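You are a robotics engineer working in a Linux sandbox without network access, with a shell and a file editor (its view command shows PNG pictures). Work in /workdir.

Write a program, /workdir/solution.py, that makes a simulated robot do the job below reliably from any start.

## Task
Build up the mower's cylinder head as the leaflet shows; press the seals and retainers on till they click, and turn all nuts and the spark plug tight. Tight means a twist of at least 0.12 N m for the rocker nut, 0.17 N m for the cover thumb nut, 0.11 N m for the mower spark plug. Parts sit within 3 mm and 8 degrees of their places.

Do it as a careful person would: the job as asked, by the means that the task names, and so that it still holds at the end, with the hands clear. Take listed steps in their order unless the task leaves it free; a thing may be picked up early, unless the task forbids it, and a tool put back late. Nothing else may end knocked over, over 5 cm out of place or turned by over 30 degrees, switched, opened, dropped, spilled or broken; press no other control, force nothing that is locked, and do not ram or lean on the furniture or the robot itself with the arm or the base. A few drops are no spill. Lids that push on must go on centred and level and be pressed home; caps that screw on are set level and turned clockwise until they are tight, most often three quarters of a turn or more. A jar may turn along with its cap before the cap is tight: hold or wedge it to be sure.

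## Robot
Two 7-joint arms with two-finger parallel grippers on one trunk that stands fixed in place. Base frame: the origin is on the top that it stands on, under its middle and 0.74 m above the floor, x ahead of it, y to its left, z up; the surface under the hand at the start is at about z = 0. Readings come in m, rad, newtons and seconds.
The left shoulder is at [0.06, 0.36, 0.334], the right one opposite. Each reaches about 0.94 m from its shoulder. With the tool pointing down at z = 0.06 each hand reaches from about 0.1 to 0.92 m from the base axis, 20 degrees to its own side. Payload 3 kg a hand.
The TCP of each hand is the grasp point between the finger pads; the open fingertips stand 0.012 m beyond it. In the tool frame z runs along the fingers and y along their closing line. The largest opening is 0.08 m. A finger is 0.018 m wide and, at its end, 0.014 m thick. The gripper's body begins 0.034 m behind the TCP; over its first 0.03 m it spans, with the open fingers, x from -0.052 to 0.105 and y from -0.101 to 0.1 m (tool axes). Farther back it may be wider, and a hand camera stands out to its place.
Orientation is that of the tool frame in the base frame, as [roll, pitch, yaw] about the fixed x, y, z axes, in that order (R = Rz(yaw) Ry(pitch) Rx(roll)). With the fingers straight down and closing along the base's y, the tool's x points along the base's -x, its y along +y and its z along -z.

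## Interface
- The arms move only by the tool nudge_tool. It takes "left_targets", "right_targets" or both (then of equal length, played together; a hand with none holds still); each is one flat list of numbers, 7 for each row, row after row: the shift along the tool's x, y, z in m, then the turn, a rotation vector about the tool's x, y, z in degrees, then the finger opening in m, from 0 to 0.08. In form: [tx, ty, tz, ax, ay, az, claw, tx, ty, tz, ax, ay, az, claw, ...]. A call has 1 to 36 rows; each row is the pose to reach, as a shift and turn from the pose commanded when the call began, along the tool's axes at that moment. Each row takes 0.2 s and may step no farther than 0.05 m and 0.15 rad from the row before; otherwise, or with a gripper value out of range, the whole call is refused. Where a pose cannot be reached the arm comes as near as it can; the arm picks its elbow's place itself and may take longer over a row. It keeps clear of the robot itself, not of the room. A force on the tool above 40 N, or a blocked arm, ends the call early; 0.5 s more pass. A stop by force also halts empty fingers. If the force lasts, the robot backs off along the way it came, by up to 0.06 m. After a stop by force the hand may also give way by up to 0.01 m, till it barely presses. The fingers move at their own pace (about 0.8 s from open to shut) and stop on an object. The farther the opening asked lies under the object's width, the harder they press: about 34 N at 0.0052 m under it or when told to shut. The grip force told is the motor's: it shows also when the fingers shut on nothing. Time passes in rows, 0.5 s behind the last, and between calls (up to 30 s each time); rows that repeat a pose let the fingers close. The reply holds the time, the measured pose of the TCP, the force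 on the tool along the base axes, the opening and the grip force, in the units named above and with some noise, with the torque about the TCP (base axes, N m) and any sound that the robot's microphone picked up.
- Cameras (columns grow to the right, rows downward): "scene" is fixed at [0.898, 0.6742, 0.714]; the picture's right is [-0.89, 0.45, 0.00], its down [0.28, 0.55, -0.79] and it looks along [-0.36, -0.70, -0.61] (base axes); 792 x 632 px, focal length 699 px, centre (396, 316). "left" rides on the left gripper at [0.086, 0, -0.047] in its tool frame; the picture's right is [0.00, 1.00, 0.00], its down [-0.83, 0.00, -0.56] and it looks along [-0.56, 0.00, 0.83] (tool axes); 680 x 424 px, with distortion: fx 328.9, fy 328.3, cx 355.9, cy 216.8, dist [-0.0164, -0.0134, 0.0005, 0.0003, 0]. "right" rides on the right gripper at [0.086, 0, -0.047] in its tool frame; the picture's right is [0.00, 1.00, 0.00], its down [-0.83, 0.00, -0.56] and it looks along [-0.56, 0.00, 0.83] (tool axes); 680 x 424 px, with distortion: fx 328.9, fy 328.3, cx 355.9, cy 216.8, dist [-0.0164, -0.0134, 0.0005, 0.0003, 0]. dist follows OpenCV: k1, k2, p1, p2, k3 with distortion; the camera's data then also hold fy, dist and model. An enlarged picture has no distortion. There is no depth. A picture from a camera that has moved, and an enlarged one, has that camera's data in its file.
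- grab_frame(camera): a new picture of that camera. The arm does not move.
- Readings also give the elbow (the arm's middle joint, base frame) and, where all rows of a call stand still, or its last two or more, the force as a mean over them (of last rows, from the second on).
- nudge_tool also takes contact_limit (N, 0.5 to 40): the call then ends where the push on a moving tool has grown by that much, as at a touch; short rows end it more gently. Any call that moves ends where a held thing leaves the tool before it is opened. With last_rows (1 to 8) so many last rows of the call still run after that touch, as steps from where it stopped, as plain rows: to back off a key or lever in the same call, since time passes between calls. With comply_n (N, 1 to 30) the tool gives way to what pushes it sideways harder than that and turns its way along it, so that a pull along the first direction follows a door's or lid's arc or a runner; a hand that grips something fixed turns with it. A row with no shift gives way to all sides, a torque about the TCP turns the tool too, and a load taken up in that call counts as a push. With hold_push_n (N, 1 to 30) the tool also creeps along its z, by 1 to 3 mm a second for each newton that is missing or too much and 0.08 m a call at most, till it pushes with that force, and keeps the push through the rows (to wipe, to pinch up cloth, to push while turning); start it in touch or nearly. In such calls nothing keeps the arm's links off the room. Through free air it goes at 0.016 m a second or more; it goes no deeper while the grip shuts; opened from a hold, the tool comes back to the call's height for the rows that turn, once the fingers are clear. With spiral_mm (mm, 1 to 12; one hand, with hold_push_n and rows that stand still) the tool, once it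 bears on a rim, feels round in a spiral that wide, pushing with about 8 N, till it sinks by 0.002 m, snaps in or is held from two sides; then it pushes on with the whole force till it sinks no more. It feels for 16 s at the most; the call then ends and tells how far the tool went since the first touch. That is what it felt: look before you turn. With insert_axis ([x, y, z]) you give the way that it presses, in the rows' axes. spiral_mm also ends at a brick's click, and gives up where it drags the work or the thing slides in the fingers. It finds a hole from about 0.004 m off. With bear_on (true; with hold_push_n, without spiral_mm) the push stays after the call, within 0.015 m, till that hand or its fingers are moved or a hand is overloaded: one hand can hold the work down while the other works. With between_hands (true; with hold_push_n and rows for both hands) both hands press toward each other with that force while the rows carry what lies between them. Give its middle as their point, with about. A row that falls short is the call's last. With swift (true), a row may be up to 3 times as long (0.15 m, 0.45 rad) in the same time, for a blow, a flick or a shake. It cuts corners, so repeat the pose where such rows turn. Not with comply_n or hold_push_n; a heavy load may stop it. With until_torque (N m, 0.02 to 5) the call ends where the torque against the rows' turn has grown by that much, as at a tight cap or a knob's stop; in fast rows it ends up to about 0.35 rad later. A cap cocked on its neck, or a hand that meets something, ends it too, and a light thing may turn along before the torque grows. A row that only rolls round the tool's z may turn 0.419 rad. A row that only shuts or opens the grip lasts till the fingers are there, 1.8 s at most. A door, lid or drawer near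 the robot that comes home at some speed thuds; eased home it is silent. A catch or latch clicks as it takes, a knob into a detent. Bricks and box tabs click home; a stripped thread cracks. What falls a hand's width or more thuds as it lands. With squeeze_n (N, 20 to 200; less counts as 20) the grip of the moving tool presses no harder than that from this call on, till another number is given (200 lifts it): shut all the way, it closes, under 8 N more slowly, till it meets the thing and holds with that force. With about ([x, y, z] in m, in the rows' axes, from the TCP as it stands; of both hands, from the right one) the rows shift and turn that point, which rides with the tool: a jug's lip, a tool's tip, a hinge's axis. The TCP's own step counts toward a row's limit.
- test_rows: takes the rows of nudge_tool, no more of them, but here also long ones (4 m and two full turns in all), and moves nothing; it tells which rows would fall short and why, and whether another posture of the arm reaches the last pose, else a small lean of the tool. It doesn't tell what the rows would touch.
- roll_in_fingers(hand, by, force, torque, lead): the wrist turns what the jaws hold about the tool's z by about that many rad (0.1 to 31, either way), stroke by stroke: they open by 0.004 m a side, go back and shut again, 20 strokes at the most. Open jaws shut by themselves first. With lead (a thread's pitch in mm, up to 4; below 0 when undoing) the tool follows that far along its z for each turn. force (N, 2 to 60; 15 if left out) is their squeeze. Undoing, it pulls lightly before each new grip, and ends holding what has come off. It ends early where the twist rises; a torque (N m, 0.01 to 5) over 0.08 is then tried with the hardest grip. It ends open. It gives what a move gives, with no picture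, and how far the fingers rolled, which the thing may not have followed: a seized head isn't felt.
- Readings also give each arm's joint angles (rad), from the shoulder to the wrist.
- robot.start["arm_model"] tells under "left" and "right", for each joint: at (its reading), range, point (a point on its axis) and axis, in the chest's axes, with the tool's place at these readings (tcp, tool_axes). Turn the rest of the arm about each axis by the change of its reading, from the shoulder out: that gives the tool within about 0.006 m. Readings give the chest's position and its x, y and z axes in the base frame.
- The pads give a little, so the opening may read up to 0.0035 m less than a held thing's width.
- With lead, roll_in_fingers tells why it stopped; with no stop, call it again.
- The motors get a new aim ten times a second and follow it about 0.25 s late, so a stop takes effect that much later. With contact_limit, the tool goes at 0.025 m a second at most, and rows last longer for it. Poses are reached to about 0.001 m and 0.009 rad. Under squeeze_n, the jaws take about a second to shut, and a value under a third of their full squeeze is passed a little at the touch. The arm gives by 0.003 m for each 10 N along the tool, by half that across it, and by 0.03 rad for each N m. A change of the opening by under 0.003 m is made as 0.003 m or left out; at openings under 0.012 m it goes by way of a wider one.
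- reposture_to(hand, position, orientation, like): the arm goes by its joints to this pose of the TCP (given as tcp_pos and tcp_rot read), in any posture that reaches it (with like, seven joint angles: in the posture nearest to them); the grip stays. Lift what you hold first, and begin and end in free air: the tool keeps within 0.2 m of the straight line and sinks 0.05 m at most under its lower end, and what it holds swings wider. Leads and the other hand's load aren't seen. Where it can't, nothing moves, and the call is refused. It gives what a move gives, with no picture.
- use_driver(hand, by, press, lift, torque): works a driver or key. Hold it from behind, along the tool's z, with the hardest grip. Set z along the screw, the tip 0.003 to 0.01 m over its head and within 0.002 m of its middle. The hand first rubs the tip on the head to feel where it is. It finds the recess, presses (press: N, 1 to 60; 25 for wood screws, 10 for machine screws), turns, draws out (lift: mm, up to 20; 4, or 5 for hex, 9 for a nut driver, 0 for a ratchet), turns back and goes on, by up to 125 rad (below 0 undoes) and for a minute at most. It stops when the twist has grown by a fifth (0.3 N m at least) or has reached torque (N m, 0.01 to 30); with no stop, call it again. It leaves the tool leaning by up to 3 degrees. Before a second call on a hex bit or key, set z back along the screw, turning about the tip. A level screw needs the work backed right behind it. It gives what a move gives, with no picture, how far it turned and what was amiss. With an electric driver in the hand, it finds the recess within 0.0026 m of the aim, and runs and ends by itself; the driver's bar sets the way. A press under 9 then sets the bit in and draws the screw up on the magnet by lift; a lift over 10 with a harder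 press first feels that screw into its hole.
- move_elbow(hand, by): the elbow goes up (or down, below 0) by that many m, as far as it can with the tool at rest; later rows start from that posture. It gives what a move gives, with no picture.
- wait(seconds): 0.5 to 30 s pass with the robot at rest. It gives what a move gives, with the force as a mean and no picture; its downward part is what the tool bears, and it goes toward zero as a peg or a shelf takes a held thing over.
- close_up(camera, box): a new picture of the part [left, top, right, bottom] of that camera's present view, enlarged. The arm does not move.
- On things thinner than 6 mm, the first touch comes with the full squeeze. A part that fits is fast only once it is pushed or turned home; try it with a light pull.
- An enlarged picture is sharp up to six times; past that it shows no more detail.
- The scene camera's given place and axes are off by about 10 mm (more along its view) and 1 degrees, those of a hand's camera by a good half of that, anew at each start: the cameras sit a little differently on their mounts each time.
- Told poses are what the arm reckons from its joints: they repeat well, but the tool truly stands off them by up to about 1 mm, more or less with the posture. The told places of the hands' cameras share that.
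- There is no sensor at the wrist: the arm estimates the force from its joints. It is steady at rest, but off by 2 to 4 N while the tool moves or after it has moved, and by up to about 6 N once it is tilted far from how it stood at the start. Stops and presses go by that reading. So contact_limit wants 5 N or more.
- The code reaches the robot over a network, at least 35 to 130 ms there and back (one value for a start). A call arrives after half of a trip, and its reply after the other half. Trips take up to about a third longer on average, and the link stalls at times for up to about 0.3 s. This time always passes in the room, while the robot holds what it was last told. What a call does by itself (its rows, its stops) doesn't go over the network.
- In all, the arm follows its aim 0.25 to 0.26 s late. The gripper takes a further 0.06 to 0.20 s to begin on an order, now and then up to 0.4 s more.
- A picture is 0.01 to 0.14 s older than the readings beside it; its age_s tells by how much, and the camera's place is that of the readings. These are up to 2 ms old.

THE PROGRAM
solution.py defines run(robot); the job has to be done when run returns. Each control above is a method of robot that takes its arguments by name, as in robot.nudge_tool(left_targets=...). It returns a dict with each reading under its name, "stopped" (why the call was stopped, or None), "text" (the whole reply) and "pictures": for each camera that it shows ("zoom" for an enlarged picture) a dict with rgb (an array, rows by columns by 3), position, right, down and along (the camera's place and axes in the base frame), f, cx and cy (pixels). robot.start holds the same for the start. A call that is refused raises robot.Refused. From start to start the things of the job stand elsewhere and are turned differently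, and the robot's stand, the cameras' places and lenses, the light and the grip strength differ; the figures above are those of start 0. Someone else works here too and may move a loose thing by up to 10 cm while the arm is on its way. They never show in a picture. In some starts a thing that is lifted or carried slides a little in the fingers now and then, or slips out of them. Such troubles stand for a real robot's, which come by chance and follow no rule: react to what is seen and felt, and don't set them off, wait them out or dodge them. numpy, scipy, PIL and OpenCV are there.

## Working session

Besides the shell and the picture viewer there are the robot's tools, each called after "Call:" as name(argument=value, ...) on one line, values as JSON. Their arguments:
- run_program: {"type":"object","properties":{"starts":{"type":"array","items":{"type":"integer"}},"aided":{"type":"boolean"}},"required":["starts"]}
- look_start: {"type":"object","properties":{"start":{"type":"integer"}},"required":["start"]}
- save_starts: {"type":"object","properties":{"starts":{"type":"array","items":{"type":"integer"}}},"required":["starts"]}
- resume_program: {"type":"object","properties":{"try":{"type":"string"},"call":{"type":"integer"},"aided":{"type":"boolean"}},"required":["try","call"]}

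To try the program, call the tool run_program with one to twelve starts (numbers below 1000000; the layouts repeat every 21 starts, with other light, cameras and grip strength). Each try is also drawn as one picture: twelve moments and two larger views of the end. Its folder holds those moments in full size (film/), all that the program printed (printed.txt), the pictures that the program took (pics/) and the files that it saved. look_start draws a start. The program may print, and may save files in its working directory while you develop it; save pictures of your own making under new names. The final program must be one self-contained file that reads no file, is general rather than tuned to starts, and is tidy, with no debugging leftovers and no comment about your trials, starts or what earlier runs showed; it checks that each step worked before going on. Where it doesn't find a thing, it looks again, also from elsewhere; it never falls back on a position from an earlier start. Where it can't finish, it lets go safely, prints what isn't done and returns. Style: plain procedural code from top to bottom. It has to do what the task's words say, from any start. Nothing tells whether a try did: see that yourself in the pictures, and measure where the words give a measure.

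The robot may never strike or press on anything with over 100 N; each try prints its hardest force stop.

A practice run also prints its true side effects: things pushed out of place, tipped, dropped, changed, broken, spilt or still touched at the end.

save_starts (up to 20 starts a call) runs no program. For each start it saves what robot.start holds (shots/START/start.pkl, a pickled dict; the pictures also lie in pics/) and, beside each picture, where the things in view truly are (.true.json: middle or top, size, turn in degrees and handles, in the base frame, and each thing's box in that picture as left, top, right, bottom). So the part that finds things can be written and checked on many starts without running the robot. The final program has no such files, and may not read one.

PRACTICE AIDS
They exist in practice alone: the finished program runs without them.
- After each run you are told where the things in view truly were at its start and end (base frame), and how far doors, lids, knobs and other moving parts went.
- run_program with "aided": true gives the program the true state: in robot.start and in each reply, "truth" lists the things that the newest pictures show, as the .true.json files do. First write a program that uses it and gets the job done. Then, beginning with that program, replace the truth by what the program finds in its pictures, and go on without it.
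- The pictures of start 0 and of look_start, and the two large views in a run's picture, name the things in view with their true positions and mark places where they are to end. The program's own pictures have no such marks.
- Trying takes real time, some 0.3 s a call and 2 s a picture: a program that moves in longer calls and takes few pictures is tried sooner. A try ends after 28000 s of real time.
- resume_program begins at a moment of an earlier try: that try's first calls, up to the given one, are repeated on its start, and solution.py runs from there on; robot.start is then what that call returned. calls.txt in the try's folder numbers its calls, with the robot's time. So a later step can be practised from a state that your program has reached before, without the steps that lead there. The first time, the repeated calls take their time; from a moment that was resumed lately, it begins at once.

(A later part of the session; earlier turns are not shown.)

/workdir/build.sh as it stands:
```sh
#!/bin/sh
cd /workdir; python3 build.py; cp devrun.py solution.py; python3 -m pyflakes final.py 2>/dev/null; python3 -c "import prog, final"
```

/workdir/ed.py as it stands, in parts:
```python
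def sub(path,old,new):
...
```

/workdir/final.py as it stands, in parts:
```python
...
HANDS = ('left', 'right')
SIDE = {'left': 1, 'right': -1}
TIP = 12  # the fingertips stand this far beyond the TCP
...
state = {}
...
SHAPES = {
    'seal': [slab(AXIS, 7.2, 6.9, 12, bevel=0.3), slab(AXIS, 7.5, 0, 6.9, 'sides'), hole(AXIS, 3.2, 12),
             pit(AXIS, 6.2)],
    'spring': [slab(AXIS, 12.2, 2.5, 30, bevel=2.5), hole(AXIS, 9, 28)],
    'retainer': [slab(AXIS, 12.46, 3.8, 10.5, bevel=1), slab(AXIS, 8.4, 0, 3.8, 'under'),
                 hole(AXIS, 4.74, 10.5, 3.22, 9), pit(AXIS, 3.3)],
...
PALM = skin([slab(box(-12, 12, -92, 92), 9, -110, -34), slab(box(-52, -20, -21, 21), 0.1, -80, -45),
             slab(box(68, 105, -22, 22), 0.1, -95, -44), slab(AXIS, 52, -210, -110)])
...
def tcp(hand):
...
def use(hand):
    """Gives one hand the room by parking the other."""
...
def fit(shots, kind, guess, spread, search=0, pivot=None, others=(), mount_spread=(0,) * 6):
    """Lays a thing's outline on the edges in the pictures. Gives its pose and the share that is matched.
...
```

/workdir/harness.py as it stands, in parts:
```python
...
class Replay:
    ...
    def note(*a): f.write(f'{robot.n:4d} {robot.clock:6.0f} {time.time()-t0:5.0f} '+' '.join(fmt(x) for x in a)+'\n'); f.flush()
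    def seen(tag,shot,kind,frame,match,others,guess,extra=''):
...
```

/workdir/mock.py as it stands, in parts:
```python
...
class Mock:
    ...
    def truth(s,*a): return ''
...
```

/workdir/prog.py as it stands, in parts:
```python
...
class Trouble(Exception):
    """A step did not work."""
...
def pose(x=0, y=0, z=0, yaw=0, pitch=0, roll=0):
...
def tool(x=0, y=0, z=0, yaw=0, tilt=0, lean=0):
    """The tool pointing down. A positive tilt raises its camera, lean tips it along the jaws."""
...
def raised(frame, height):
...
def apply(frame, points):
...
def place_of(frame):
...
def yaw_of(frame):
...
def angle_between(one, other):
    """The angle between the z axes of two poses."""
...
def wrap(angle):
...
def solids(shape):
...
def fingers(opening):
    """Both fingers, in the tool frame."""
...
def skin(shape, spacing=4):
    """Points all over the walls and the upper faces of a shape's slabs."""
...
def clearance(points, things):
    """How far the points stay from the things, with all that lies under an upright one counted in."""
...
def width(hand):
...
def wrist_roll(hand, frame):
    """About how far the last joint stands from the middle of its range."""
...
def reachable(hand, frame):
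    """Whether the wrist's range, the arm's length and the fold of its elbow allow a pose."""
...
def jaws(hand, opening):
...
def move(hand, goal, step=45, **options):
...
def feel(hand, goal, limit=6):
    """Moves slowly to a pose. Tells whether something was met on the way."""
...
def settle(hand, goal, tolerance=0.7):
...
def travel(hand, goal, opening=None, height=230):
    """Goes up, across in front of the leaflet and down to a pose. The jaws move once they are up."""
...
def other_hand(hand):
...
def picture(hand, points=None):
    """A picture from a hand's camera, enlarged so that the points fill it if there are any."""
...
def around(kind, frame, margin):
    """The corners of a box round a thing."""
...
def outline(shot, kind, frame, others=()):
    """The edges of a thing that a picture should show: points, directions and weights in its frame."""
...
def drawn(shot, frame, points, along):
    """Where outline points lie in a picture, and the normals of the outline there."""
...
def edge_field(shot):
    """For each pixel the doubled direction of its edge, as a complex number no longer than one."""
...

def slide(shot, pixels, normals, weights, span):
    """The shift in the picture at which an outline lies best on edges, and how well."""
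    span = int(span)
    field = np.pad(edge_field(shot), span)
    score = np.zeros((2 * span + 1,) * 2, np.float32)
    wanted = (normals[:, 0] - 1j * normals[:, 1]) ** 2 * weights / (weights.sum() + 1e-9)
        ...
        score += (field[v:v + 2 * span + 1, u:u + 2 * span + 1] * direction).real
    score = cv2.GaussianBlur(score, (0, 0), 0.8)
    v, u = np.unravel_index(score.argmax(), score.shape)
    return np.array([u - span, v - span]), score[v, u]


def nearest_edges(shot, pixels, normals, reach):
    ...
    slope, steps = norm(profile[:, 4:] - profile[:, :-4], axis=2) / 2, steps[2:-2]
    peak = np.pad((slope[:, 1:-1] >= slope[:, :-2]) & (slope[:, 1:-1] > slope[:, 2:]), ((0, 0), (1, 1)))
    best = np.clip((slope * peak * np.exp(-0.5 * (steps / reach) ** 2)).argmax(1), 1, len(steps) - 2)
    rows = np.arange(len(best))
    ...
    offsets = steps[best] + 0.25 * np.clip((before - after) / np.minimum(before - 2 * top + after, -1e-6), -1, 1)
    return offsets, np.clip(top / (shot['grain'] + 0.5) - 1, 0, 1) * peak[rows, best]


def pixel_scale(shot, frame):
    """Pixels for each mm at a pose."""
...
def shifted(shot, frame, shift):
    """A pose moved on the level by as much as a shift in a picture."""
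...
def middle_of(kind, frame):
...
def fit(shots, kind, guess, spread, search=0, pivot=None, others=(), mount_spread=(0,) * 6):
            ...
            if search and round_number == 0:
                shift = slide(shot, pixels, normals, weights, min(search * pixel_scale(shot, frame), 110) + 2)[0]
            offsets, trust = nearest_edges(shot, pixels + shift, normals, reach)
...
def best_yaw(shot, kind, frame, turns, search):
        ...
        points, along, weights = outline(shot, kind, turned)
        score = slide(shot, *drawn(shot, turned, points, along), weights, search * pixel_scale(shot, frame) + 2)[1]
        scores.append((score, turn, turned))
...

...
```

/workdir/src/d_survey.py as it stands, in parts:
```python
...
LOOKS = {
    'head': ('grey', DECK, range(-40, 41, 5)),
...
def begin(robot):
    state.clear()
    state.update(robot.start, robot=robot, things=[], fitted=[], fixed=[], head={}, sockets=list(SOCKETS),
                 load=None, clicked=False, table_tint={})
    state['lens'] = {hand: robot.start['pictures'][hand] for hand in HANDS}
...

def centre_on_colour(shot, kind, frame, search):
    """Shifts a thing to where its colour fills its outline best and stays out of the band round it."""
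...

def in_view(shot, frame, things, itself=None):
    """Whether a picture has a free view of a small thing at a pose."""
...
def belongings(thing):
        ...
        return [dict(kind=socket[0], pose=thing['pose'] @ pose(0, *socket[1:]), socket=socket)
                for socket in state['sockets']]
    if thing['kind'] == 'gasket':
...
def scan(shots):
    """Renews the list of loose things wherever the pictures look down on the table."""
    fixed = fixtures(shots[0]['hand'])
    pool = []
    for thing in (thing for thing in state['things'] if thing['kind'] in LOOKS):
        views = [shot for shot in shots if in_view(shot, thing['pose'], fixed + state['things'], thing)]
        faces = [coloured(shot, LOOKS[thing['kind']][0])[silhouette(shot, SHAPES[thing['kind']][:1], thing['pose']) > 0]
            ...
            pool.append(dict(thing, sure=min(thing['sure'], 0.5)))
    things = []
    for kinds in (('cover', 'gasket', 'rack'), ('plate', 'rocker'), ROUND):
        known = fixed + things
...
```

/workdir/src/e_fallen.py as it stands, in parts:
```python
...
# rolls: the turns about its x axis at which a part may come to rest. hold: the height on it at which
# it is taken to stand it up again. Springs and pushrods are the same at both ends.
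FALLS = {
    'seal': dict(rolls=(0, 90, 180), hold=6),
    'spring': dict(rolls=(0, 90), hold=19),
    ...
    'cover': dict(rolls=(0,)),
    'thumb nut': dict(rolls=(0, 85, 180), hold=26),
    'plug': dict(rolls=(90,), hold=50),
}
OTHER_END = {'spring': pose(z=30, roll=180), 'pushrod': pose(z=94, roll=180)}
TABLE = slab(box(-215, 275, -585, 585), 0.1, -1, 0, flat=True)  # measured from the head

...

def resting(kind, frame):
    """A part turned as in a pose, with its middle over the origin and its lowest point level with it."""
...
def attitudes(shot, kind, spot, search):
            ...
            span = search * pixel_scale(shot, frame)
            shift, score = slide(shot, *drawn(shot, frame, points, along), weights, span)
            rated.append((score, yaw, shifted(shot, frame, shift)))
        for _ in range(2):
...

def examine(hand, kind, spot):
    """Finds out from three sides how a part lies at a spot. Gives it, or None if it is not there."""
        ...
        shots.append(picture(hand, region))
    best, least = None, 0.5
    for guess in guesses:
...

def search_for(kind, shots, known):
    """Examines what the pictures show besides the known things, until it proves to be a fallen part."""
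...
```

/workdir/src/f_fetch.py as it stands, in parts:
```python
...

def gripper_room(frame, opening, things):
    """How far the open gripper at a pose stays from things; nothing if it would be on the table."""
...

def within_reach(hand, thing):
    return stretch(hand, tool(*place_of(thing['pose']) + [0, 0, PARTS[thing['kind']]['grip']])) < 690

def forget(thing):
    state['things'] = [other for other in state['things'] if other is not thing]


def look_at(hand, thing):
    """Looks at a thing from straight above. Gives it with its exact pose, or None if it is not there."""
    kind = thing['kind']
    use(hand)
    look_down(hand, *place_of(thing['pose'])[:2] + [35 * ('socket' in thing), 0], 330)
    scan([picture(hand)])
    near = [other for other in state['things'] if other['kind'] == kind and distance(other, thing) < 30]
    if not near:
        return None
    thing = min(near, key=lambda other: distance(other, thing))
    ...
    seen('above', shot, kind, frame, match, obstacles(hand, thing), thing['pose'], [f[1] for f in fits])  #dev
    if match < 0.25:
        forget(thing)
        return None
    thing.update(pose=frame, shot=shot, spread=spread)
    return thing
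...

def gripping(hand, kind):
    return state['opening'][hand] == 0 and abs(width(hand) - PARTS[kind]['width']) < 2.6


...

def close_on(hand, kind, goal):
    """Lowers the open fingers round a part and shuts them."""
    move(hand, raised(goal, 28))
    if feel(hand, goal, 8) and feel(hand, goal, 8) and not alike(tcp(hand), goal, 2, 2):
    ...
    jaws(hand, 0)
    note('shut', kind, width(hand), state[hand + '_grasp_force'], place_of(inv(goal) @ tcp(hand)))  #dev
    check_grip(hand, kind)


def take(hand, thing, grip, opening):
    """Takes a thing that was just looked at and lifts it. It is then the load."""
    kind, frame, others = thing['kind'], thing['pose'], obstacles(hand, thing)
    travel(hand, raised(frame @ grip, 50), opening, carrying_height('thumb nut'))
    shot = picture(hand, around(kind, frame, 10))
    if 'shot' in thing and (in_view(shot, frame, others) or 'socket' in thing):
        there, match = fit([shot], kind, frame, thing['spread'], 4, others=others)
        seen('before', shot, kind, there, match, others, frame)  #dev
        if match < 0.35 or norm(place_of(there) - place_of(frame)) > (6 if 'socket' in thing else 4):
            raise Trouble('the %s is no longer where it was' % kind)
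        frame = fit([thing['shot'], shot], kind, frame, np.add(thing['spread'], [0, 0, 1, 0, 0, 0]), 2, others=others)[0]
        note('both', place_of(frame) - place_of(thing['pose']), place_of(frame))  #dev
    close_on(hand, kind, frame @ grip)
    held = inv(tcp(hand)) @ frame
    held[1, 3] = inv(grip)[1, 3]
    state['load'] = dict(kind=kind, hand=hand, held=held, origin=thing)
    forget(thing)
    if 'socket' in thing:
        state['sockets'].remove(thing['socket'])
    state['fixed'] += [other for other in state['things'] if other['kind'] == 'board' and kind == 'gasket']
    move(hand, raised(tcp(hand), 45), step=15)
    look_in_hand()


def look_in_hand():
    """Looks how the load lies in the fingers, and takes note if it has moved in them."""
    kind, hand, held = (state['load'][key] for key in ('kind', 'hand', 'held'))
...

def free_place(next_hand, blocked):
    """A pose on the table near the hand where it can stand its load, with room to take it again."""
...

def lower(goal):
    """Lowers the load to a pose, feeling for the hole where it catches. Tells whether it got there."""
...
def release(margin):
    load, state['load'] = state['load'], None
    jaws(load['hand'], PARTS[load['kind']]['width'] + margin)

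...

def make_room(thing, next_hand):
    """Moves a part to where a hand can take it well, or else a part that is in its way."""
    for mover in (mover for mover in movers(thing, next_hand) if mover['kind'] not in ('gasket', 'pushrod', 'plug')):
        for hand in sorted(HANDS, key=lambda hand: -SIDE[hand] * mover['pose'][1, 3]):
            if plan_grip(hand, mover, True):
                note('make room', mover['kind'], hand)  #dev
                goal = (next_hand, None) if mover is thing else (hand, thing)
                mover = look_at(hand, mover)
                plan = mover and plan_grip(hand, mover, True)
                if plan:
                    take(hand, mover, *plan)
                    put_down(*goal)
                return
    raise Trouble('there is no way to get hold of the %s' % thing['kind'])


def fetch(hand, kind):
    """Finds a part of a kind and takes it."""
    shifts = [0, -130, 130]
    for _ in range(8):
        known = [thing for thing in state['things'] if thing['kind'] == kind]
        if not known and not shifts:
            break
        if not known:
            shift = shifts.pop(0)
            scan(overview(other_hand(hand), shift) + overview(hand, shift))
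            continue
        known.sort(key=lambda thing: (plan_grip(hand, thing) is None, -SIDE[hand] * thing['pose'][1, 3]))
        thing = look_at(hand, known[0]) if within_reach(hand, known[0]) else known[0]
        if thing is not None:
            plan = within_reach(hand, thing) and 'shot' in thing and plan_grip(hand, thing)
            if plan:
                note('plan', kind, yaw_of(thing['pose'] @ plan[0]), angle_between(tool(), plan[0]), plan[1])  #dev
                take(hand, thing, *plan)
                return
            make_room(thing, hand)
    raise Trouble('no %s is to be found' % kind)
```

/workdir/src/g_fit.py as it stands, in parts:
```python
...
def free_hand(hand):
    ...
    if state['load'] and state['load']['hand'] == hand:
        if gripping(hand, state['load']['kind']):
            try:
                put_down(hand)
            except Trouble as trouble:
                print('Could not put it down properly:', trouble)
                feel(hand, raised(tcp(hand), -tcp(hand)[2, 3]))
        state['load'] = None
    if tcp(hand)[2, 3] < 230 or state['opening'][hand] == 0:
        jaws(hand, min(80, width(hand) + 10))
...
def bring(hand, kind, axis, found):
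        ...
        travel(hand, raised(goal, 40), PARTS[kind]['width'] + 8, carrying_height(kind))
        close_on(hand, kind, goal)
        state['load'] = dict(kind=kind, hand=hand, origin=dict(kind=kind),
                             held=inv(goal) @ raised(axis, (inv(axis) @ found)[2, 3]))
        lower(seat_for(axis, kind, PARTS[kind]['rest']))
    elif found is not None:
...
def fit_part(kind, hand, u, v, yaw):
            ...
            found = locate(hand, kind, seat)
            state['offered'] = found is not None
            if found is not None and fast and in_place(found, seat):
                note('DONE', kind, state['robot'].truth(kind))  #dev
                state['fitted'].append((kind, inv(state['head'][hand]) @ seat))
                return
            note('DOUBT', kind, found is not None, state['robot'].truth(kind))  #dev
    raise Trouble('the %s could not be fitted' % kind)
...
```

View /workdir/pics/a.png

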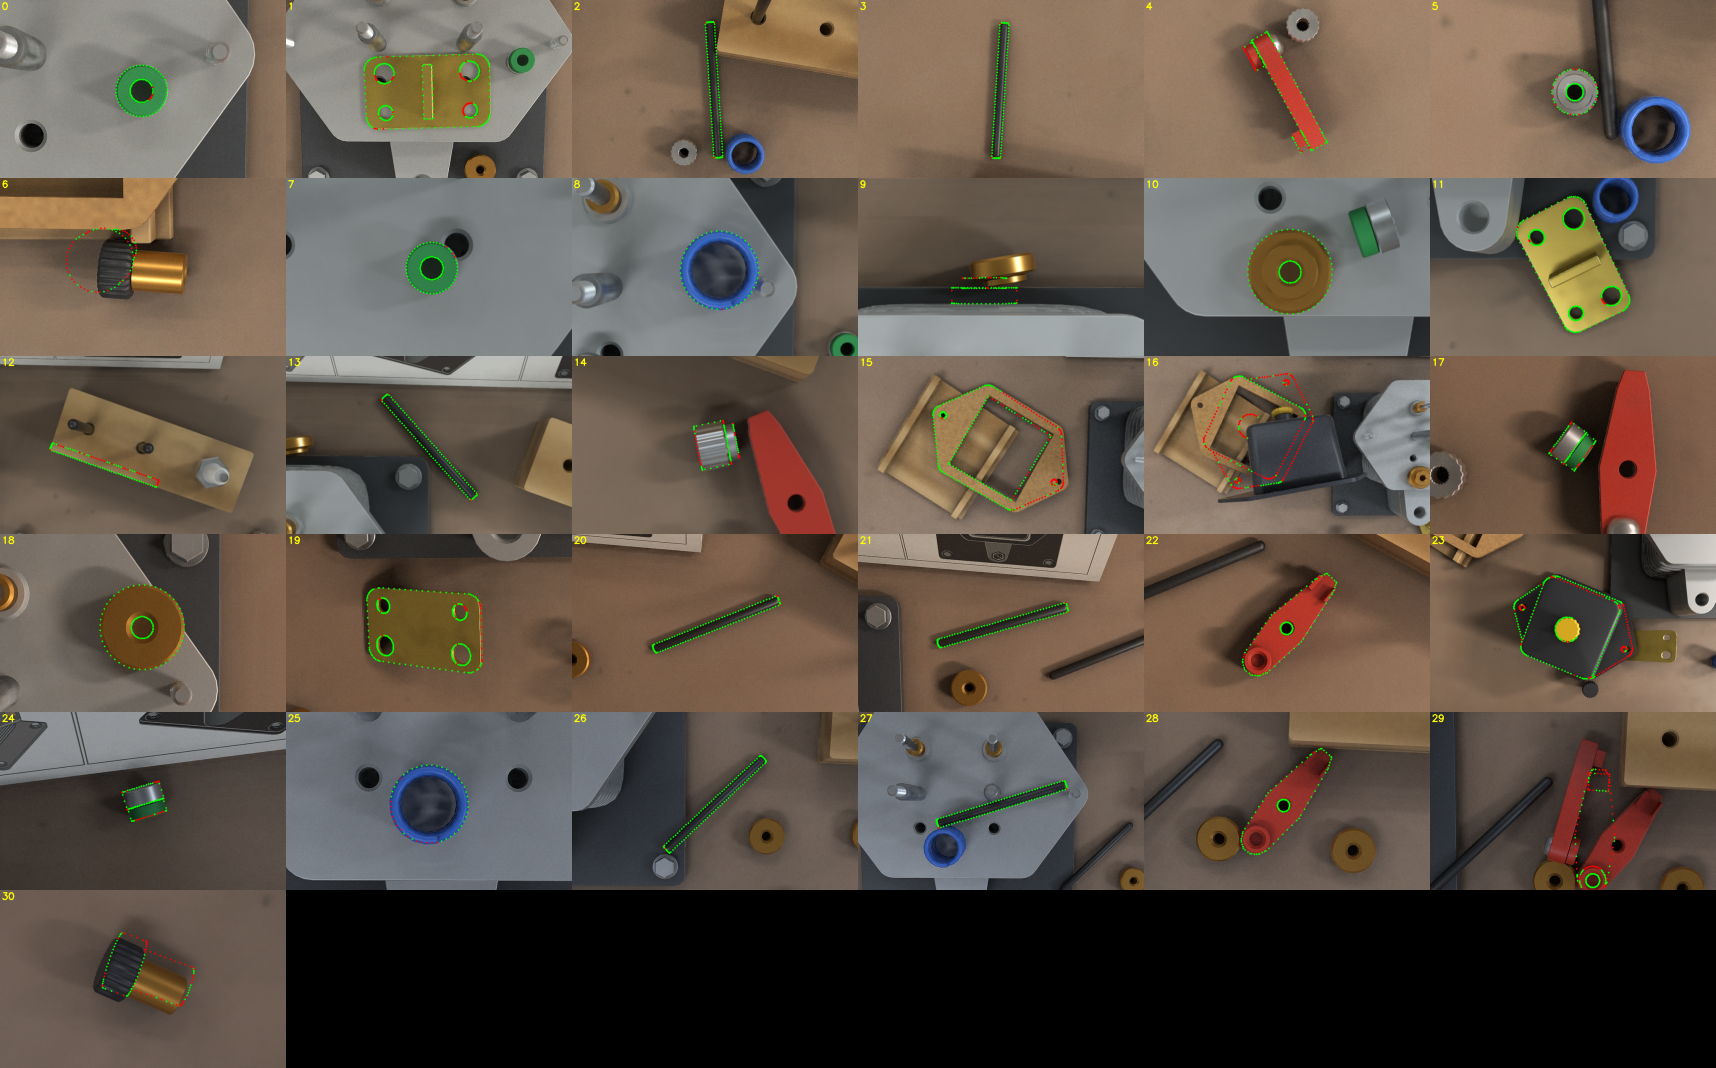

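```bash
cd /workdir; cat > /tmp/e2.py <<'E'
from ed import sub
sub('c','''def slide(shot, pixels, normals, weights, span):
    """The shift in the picture at which an outline lies best on edges, and how well."""
    span = int(span)
    field = np.pad(edge_field(shot), span)
''','''def edge_scores(shot, pixels, normals, weights, span):
    """How well an outline lies on edges, for each shift in the picture up to span."""
    span = int(span)
    field = np.pad(edge_field(shot), span)
''')
sub('c','''    score = cv2.GaussianBlur(score, (0, 0), 0.8)
    v, u = np.unravel_index(score.argmax(), score.shape)
    return np.array([u - span, v - span]), score[v, u]
''','''    return cv2.GaussianBlur(score, (0, 0), 0.8)


def peak(scores):
    """The best shift in a table of scores, and its score."""
    v, u = np.unravel_index(scores.argmax(), scores.shape)
    return np.array([u, v]) - len(scores) // 2, scores[v, u]
''')
sub('c',"peak = np.pad((slope","crest = np.pad((slope")
sub('c',"(slope * peak * np.exp","(slope * crest * np.exp")
sub('c',"0, 1) * peak[rows, best]","0, 1) * crest[rows, best]")
sub('c',"shift = slide(shot, pixels, normals, weights, min(search * pixel_scale(shot, frame), 110) + 2)[0]",
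"span = min(search * pixel_scale(shot, frame), 110) + 2\n                shift = peak(edge_scores(shot, pixels, normals, weights, span))[0]")
sub('c',"score = slide(shot, *drawn(shot, turned, points, along), weights, search * pixel_scale(shot, frame) + 2)[1]",
"score = edge_scores(shot, *drawn(shot, turned, points, along), weights, search * pixel_scale(shot, frame)).max()")
s=open('src/d_survey.py').read(); a=s.index('def centre_on_colour'); b=s.index('def in_view')
s=s[:a]+'''def colour_scores(shot, colours, kind, frame, span, pieces=None):
    """How well colours fill a thing, or its first pieces, and stay out of a band round it, for each shift."""
    span = int(span)
    body = silhouette(shot, solids(SHAPES[kind])[:pieces], frame)
    away = cv2.distanceTransform(1 - silhouette(shot, solids(SHAPES[kind]), frame), cv2.DIST_L2, 3)
    band = np.abs(away / pixel_scale(shot, frame) - 4) < 3
    if not body.any() or not band.any():
        return np.zeros((2 * span + 1,) * 2)
    u, v, wide, high = cv2.boundingRect(band.astype(np.uint8) | body)
    kernel = (body / body.sum() - band / band.sum()).astype(np.float32)[v:v + high, u:u + wide]
    mask = np.pad(np.max([coloured(shot, colour) for colour in colours], 0), span)
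    return cv2.matchTemplate(mask[v:v + high + 2 * span, u:u + wide + 2 * span], kernel, cv2.TM_CCORR)


def centre_on_colour(shot, kind, frame, search):
    shift, likeness = peak(colour_scores(shot, [colour_of(kind)], kind, frame, search * pixel_scale(shot, frame), 1))
    return shifted(shot, frame, shift), likeness


'''+s[b:]
open('src/d_survey.py','w').write(s)
sub('d',"load=None, clicked=False, table_tint={})","homes={}, fallen=set(), lost=None, load=None, clicked=False, table_tint={})")
sub('d',"sockets=list(SOCKETS)","sockets=set(SOCKETS)")
sub('d',"for socket in state['sockets']]","for socket in sorted(state['sockets'])]")
sub('d','''    """Renews the list of loose things wherever the pictures look down on the table."""
    fixed = fixtures(shots[0]['hand'])
    pool = []
    for thing in (thing for thing in state['things'] if thing['kind'] in LOOKS):
''','''    """Renews the list of standing things wherever the pictures look down on the table."""
    fixed = fixtures(shots[0]['hand'])
    things, pool = [thing for thing in state['things'] if thing.get('stray')], []
    for thing in (thing for thing in state['things'] if thing['kind'] in LOOKS and not thing.get('stray')):
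''')
sub('d',"    things = []\n    for kinds","    for kinds")
# fallen
sub('e',"""'seal': dict(rolls=(0, 90, 180), hold=6),""","""'seal': dict(rolls=(0, 90, 180), hold=6, also='neutral'),""")
sub('e',"""hold=26),""","""hold=26, also='warm'),""")
sub('e',"""it is taken to stand it up again. Springs and pushrods are the same at both ends.""","""it is taken to stand it up again. also: a second colour that it shows.""")
sub('e',"""roll=180)}
""","""roll=180)}  # alike at both ends
""")
sub('e','''def resting(''','''def colours_of(kind):
    return {colour_of(kind), FALLS[kind].get('also', colour_of(kind))}


def resting(''')
sub('e','''            shift, score = slide(shot, *drawn(shot, frame, points, along), weights, span)
''','''            shift, score = peak(edge_scores(shot, *drawn(shot, frame, points, along), weights, span)
                                + colour_scores(shot, colours_of(kind), kind, frame, span))
''')
s=open('src/e_fallen.py').read(); a=s.index("    best, least = None, 0.5"); b=s.index('def search_for')
s=s[:a]+'''    for shot in shots: seen('examine', shot, kind, pose(*spot), 0, obstacles(hand), pose(*spot), [state['robot'].truth(kind, True)] if shot is shots[0] else '')  #dev
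    rated = [rate(shots, kind, guess, spot[2]) for guess in guesses]
    score, best = max(rated, key=lambda entry: entry[0])
    note('examined', kind, score, place_of(middle_of(kind, best['pose'])), angle_between(best['pose'], pose()))  #dev
    return best if score > 0 else None


'''+s[b:]
a=s.index('def examine')
s=s[:a]+'''def rate(shots, kind, guess, floor):
    """Fits one way that a part may lie. It scores by the length of edge and the colour that bear it out."""
    leeway = 1 if kind in ROUND and abs(guess[2, 2]) > 0.9 else 6
    spread = (2, 2, 0.3 * leeway, leeway, leeway / 3, 6 * (leeway > 1))
    others = [thing for thing in obstacles(shots[0]['hand']) if thing['kind'] != kind]
    frame, match = fit(shots, kind, guess, spread, 2, middle_of(kind, guess), others)
    length = sum(outline(shot, kind, frame, others)[2].sum() for shot in shots)
    face = silhouette(shots[0], SHAPES[kind][:1], frame) > 0
    colour = (coloured(shots[0], colour_of(kind)) * face).sum() / (face.sum() + 1)
    afloat = apply(frame, skin(SHAPES[kind]))[:, 2].min() - floor
    merit = match + 0.3 * colour - 0.6 - 0.05 * np.clip(abs(afloat) - 1.2, 0, 3)
    note('  rate', angle_between(frame, pose()), match, colour, afloat, length, merit * length)  #dev
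    return merit * length, dict(kind=kind, pose=frame, shot=shots[0], spread=spread, floor=floor, stray=True)


'''+s[a:]
open('src/e_fallen.py','w').write(s)

# fetching
s=open('src/f_fetch.py').read()
a=s.index('def gripper_room'); b=s.index('def within_reach')
s=s[:a]+'''def tilt_when_upright(held):
    """The tool's tilt at which a part that lies so in its frame would stand upright."""
    return np.degrees(np.arctan2(held[0, 2], -held[2, 2]))


def righting_grips(thing, awkward):
    """Tool poses in a toppled part's frame, each with a cost. The good ones can turn it a quarter turn."""
    kind, frame = thing['kind'], thing['pose']
    inverted = frame[2, 2] < -0.7
    turns = range(0, 360, 15 if inverted and kind in ROUND else 90 if awkward else 180)
    found = []
    for end in [pose()] + [OTHER_END[kind]] * (kind in OTHER_END) if kind in OTHER_END else [pose()]:
        point = apply(frame @ end, [0, 0, FALLS[kind]['hold']])
        over = max(2.0, point[2] - thing['floor'] - 0.7)
        for tilt in (-28, -16, 0, 15, 30, 42, 50):
            sine, cosine = abs(np.sin(np.radians(tilt))), np.cos(np.radians(tilt))
            deep = np.clip((over - 9 * sine) / cosine, min(3, over / (sine + cosine)), 8)
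            aside = np.sign(tilt) * max(0, 9 - (over - deep * cosine) / max(sine, 0.01))
            for turn in turns:
                yaw = yaw_of(middle_of(kind, frame)) + 90 + turn
                grip = inv(frame) @ tool(*point, yaw, tilt) @ pose(aside, 0, deep - TIP)
                upright = tilt_when_upright(inv(grip) @ end)
                needed = wrap(upright - 90 * np.sign(upright) * inverted)
                short = abs(needed - np.clip(needed, -28, 52)) + 50 * (abs(grip[2, 1]) > 0.5 or (
                    kind not in ROUND and abs(grip[0, 1]) < 0.5))
                if awkward or short < 24:
                    found.append((grip @ pose(y=span_between(kind, grip).mean()), short / 2))
    return found


def span_between(kind, grip):
    """Where along the jaws' line a part begins and ends between the pads."""
    points = apply(inv(grip), skin(SHAPES[kind], 2))
    between = points[(np.abs(points[:, 0]) < 12) & (points[:, 2] < TIP + 3), 1]
    return np.array([between.min(), between.max()])


def width_in(thing, grip):
    """What the jaws should read on a thing."""
    return np.ptp(span_between(thing['kind'], grip)) - 1 if toppled(thing) else PARTS[thing['kind']]['width']


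def gripper_points(frame, opening):
    return apply(frame, np.vstack([skin(fingers(opening)), PALM]))


def gripper_room(frame, opening, things, floor=0.0):
    """How far the open gripper at a pose stays from things; nothing if it would be on the floor."""
    points = gripper_points(frame, opening)
    points[:, 2] = np.where(points[:, 2] > floor + 0.3, np.maximum(points[:, 2], floor + 4), points[:, 2])
    return clearance(points, things) if points[:, 2].min() > min(floor, 0) + 0.3 else 0.0


def plan_grip(hand, thing, awkward=False, apart=()):
    """The best way to take a thing: the tool's pose in its frame and the opening, or None."""
    kind, frame = thing['kind'], thing['pose']
    floor = thing.get('floor', min(0, frame[2, 3]))
    others = [other for other in obstacles(hand, thing, *apart)
              if (distance(other, thing) < 320 or other['kind'] == 'leaflet')
              and not (other['kind'] == 'board' and kind == 'gasket')]
    options = [(cost + abs(wrist_roll(hand, frame @ grip)) / 60, grip)
               for grip, cost in (righting_grips(thing, awkward) if toppled(thing) else grips(kind, awkward))
               if reachable(hand, frame @ grip) and width_in(thing, grip) < 71]
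    best, least = None, np.inf
    for cost, grip in sorted(options, key=lambda option: option[0]):
        for margin, extra in ((13, 0), (7, 3)):
            if cost + extra < least:
                opening = min(80, width_in(thing, grip) + margin)
                gap = gripper_room(frame @ grip, opening, others, floor)
                if gap > (1.5 if awkward else 2.5) and cost + extra + max(0, 9 - gap) < least:
                    best, least = (grip, opening), cost + extra + max(0, 9 - gap)
    return best


'''+s[b:]
open('src/f_fetch.py','w').write(s)
sub('f',"for end in [pose()] + [OTHER_END[kind]] * (kind in OTHER_END) if kind in OTHER_END else [pose()]:","for end in (pose(), OTHER_END[kind]) if kind in OTHER_END else (pose(),):")
sub('f','''def forget(thing):
    state['things'] = [other for other in state['things'] if other is not thing]
''','''def forget(thing):
    state['things'] = [other for other in state['things'] if other is not thing]
    state['sockets'].discard(thing.get('socket'))


def look_again(hand, thing):
    """Examines a thing that may not be standing as it did at first."""
    forget(thing)
    spot = place_of(middle_of(thing['kind'], thing['pose']))
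    thing = examine(hand, thing['kind'], np.array([*spot[:2], thing.get('floor', table_height(hand))]))
    state['things'] += [thing] if thing else []
    return thing
''')
sub('f','''    kind = thing['kind']
    use(hand)
    look_down(hand, *place''','''    kind = thing['kind']
    if thing.get('stray'):
        return look_again(hand, thing)
    use(hand)
    look_down(hand, *place''')
sub('f','''    if match < 0.25:
        forget(thing)
        return None
''','''    if 'socket' not in thing and (match < 0.38 or kind in state['fallen']):
        return look_again(hand, thing)
    if match < 0.5 and 'socket' in thing:
        forget(thing)
        return None
''')
sub('f','''def gripping(hand, kind):
    return state['opening'][hand] == 0 and abs(width(hand) - PARTS[kind]['width']) < 2.6
''','''def gripping(hand, kind):
    return state['opening'][hand] == 0 and abs(width(hand) - (state['load'] or PARTS[kind])['width']) < 2.6
''')
sub('f','''def close_on(hand, kind, goal):
    """Lowers the open fingers round a part and shuts them."""
''','''def close_on(hand, thing, goal):
    """Lowers the open fingers round a part and shuts them. It is then the load."""
    kind, grip = thing['kind'], inv(thing['pose']) @ goal
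''')
sub('f','''place_of(inv(goal) @ tcp(hand)))  #dev
    check_grip(hand, kind)
''','''place_of(inv(goal) @ tcp(hand)))  #dev
    held = inv(tcp(hand)) @ thing['pose']
    held[1, 3] = inv(grip)[1, 3]
    if kind in OTHER_END and grip[2, 3] < OTHER_END[kind][2, 3] / 2:
        held = held @ OTHER_END[kind]
    state['load'] = dict(kind=kind, hand=hand, held=held, width=width_in(thing, grip), origin=thing)
    forget(thing)
    check_grip(hand, kind)
''')
s=open('src/f_fetch.py').read()
a=s.index('def take('); b=s.index('def look_in_hand')
s=s[:a]+'''def take(hand, thing, grip, opening):
    """Takes a thing that was just looked at and lifts it."""
    kind, frame, others = thing['kind'], thing['pose'], obstacles(hand, thing)
    travel(hand, raised(frame @ grip, 50), opening, carrying_height('thumb nut'))
    shot = picture(hand, around(kind, frame, 10))
    if 'shot' in thing and not toppled(thing) and (in_view(shot, frame, others) or 'socket' in thing):
        there, match = fit([shot], kind, frame, thing['spread'], 4, others=others)
        seen('before', shot, kind, there, match, others, frame)  #dev
        if match < 0.35 or norm(place_of(there) - place_of(frame)) > (6 if 'socket' in thing else 4):
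            state['fallen'].add(kind)
            forget(thing)
            raise Trouble('the %s is no longer where it was' % kind)
        frame = fit([thing['shot'], shot], kind, frame, np.add(thing['spread'], [0, 0, 1, 0, 0, 0]), 2, others=others)[0]
        note('both', place_of(frame) - place_of(thing['pose']), place_of(frame))  #dev
        thing['pose'] = frame
    if 'socket' in thing:
        state['homes'][kind] = thing
    close_on(hand, thing, frame @ grip)
    state['fixed'] += [other for other in state['things'] if other['kind'] == 'board' and kind == 'gasket']
    move(hand, raised(tcp(hand), 45), step=15)
    check_grip(hand, kind)
    if not toppled(thing):
        look_in_hand()


'''+s[b:]
a=s.index('def free_place'); b=s.index('def lower(')
s=s[:a]+'''def stance():
    """The load over the origin, as upright as the hand gets it near the table, and how it will settle."""
    kind, held = state['load']['kind'], state['load']['held']
    upright = tilt_when_upright(held)
    wanted = upright - 90 * np.sign(upright) * (kind in state['homes'])
    for tilt in np.linspace(np.clip(wanted, -45, 72), np.clip(wanted, -24, 46), 10):
        frame = resting(kind, tool(tilt=tilt) @ held)
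        drop = max(0, 1.5 - gripper_points(frame @ inv(held), 40)[:, 2].min())
        if drop < 7:
            break
    settled = upright - 90 * np.sign(upright - tilt) * (abs(upright - tilt) > 60)
    return raised(frame, drop), resting(kind, tool(tilt=settled) @ held)


def free_place(next_hand, blocked):
    """Where on the table to let go of the load, with room to take it again, and the thing it is then."""
    kind, hand, held = (state['load'][key] for key in ('kind', 'hand', 'held'))
    things, body, here = obstacles(hand), skin(SHAPES[kind]), dict(pose=tcp(hand) @ held)
    loosed, settled = stance()
    spots = np.mgrid[380:606:25, -475:476:25].reshape(2, -1).T + [0, state['head'][hand][1, 3]]
    for x, y in sorted(spots, key=lambda spot: norm(spot - place_of(here['pose'])[:2])):
        for turn in (0, 45, -45, 90, -90, 135, -135, 180):
            place = pose(x, y, table_height(hand), yaw_of(tcp(hand)) + turn)
            thing = dict(kind=kind, pose=place @ settled, floor=place[2, 3], stray=True)
            goal = place @ loosed @ inv(held)
            if (blocked and distance(thing, blocked) < distance(here, blocked) + 45 or not within_reach(next_hand, thing)
                    or clearance(apply(thing['pose'], body), things) < (30 if toppled(thing) else 25)):
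                break
            if (reachable(hand, goal) and gripper_room(raised(goal, 2), state['load']['width'] + 16, things) > 12
                    and (toppled(thing) or plan_grip(next_hand, thing))):
                return place @ loosed, thing
    raise Trouble('there is no free place for the %s' % kind)


def socket_place():
    """The load's pose in its socket, turned so that the hand has room, or None if it can't get it there."""
    kind, hand, held = (state['load'][key] for key in ('kind', 'hand', 'held'))
    if kind not in state['homes'] or not -53 < tilt_when_upright(held) < 77 or abs(held[1, 2]) > 0.2:
        return None
    foot, things = place_of(state['homes'][kind]['pose']), obstacles(hand)
    things = [thing for thing in things if thing.get('socket') != state['homes'][kind]['socket']]
    rooms = [(gripper_room(pose(*foot, yaw) @ inv(held), 26, things), pose(*foot, yaw))
             for yaw in range(0, 360, 15) if reachable(hand, pose(*foot, yaw) @ inv(held))]
    return max(((min(gap, 12) - abs(wrist_roll(hand, frame @ inv(held))) / 30, frame) for gap, frame in rooms if gap > 3),
               key=lambda entry: entry[0], default=(0, None))[1]


def put_down(next_hand, blocked=None):
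    """Stands the load back in its socket, or on the table away from the thing that it blocked."""
    kind, hand, held = (state['load'][key] for key in ('kind', 'hand', 'held'))
    frame = socket_place()
    frame, thing = free_place(next_hand, blocked) if frame is None else (frame, state['homes'][kind])
    note('put down', kind, place_of(frame), angle_between(frame, pose()), tilt_when_upright(held), yaw_of(frame @ inv(held)))  #dev
    travel(hand, raised(frame, 38 if 'socket' in thing else 14) @ inv(held), height=carrying_height(kind) + 25)
    check_grip(hand, kind)
    if 'socket' in thing:
        lower(frame)
        state['sockets'].add(thing['socket'])
    else:
        feel(hand, raised(frame, -1) @ inv(held))
    release(13)
    move(hand, raised(tcp(hand), 60))
    state['things'] = [other for other in state['things'] if other.get('socket', 0) != thing.get('socket')] + [thing]


'''+s[b:]
open('src/f_fetch.py','w').write(s)
sub('f',"jaws(load['hand'], PARTS[load['kind']]['width'] + margin)","jaws(load['hand'], min(80, load['width'] + margin))")
s=open('src/f_fetch.py').read()
a=s.index('def make_room')
s=s[:a]+'''def make_room(thing, next_hand):
    """Moves a part to where a hand can take it well, or else a part that is in its way."""
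    for mover in (mover for mover in movers(thing, next_hand) if 'socket' not in mover):
        for hand in sorted(HANDS, key=lambda hand: -SIDE[hand] * mover['pose'][1, 3]):
            if plan_grip(hand, mover, True):
                note('make room', mover['kind'], hand)  #dev
                goal = (next_hand, None) if mover is thing else (hand, thing)
                mover = look_at(hand, mover)
                plan = mover and plan_grip(hand, mover, True)
                if plan:
                    take(hand, mover, *plan)
                    put_down(*goal)
                return
    raise Trouble('there is no way to get hold of the %s' % thing['kind'])


def lose(kind, frame):
    """Takes note that a part has gone astray near a pose. It may also be back in its socket."""
    state['lost'] = (kind, place_of(frame))
    state['fallen'].add(kind)
    if kind in state['homes']:
        state['sockets'].add(state['homes'][kind]['socket'])
        state['things'].append(state['homes'][kind])


def find_lost():
    """Looks for a lost part, first where it was seen last and then all over the table."""
    (kind, spot), state['lost'] = state['lost'], None
    hand = 'left' if spot[1] > -50 else 'right'
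    use(hand)
    look_down(hand, *spot[:2], 440)
    if (search_for(kind, [picture(hand)], state['things'])
            or search_for(kind, overview(hand) + overview(other_hand(hand)), state['things'])):
        for thing in state['things']:
            if thing is state['homes'].get(kind):
                forget(thing)


def look_everywhere(hand, kind, shift):
    """Looks all over the table for a kind of part, standing or not."""
    shots = overview(other_hand(hand), shift) + overview(hand, shift)
    scan(shots)
    if not any(thing['kind'] == kind for thing in state['things']):
        search_for(kind, shots, [thing for thing in state['things'] if thing['kind'] not in ROUND or shift == 0])


def fetch(hand, kind):
    """Finds a part of a kind and takes it upright."""
    if state['lost']:
        find_lost()
    shifts = [0, -130, 130]
    for _ in range(14):
        known = [thing for thing in state['things'] if thing['kind'] == kind]
        if not known and not shifts:
            break
        if not known:
            look_everywhere(hand, kind, shifts.pop(0))
            continue
        known.sort(key=lambda thing: (not thing.get('stray'), plan_grip(hand, thing) is None,
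                                      -SIDE[hand] * thing['pose'][1, 3]))
        thing = look_at(hand, known[0]) if within_reach(hand, known[0]) else known[0]
        if thing is None:
            continue
        plan = within_reach(hand, thing) and 'shot' in thing and plan_grip(hand, thing)
        if not plan:
            make_room(thing, hand)
            continue
        note('plan', kind, yaw_of(thing['pose'] @ plan[0]), angle_between(tool(), thing['pose'] @ plan[0]), plan[1])  #dev
        take(hand, thing, *plan)
        if not toppled(thing):
            return
        put_down(hand)
    state['sockets'] |= {socket for socket in SOCKETS if socket[0] == kind}
    raise Trouble('no %s is to be found' % kind)
'''
open('src/f_fetch.py','w').write(s)
sub('g','''        close_on(hand, kind, goal)
        state['load'] = dict(kind=kind, hand=hand, origin=dict(kind=kind),
                             held=inv(goal) @ raised(axis, (inv(axis) @ found)[2, 3]))
''','''        close_on(hand, dict(kind=kind, pose=raised(axis, (inv(axis) @ found)[2, 3])), goal)
''')
sub('g','''        if gripping(hand, state['load']['kind']):
            try:
                put_down(hand)
            except Trouble as trouble:
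                print('Could not put it down properly:', trouble)
                feel(hand, raised(tcp(hand), -tcp(hand)[2, 3]))
        state['load'] = None
''','''        try:
            check_grip(hand, state['load']['kind'])
            put_down(hand)
        except Trouble:
            if width(hand) > 3:
                feel(hand, raised(tcp(hand), -tcp(hand)[2, 3]))
            lose(state['load']['kind'], tcp(hand))
        state['load'] = None
''')
sub('g','''            state['offered'] = found is not None
''','''            state['offered'] = found is not None
            if found is None and not state['lost'] and not any(thing.get('stray') for thing in state['things']):
                lose(kind, seat)
            if found is not None:
                state['lost'] = None
''')
E
python3 /tmp/e2.py; ./build.sh; sed -n '/^def fit_part/,/^def run/p' src/g_fit.py
```

```text
def fit_part(kind, hand, u, v, yaw):
    """One step of the leaflet, tried again as long as there is hope."""
    axis = state['head'][hand] @ pose(u, v, 0, yaw)
    seat = state['head'][hand] @ pose(u, v, PARTS[kind]['seat'])
    state.update(clicked=False, offered=False)
    found, fast = None, False
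    for _ in range(8):
        try:
            bring(hand, kind, axis, found)
            fast = True
        except Trouble as trouble:
            print('%s: %s' % (kind, trouble))
            note('TROUBLE', trouble, state['robot'].truth(kind, True))  #dev
            act('grab_frame', camera='scene')  #dev
            note('  truth', state['robot'].truth(kind, True))  #dev
            fast = state['clicked'] or kind not in PRESSED and kind not in THREADS
            for either in HANDS:
                free_hand(either)
        if state['offered']:
            use(hand)
            found = locate(hand, kind, seat)
            state['offered'] = found is not None
            if found is None and not state['lost'] and not any(thing.get('stray') for thing in state['things']):
                lose(kind, seat)
            if found is not None:
                state['lost'] = None
            if found is not None and fast and in_place(found, seat):
                note('DONE', kind, state['robot'].truth(kind))  #dev
                state['fitted'].append((kind, inv(state['head'][hand]) @ seat))
                return
            note('DOUBT', kind, found is not None, state['robot'].truth(kind))  #dev
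    raise Trouble('the %s could not be fitted' % kind)


def run(robot):
```

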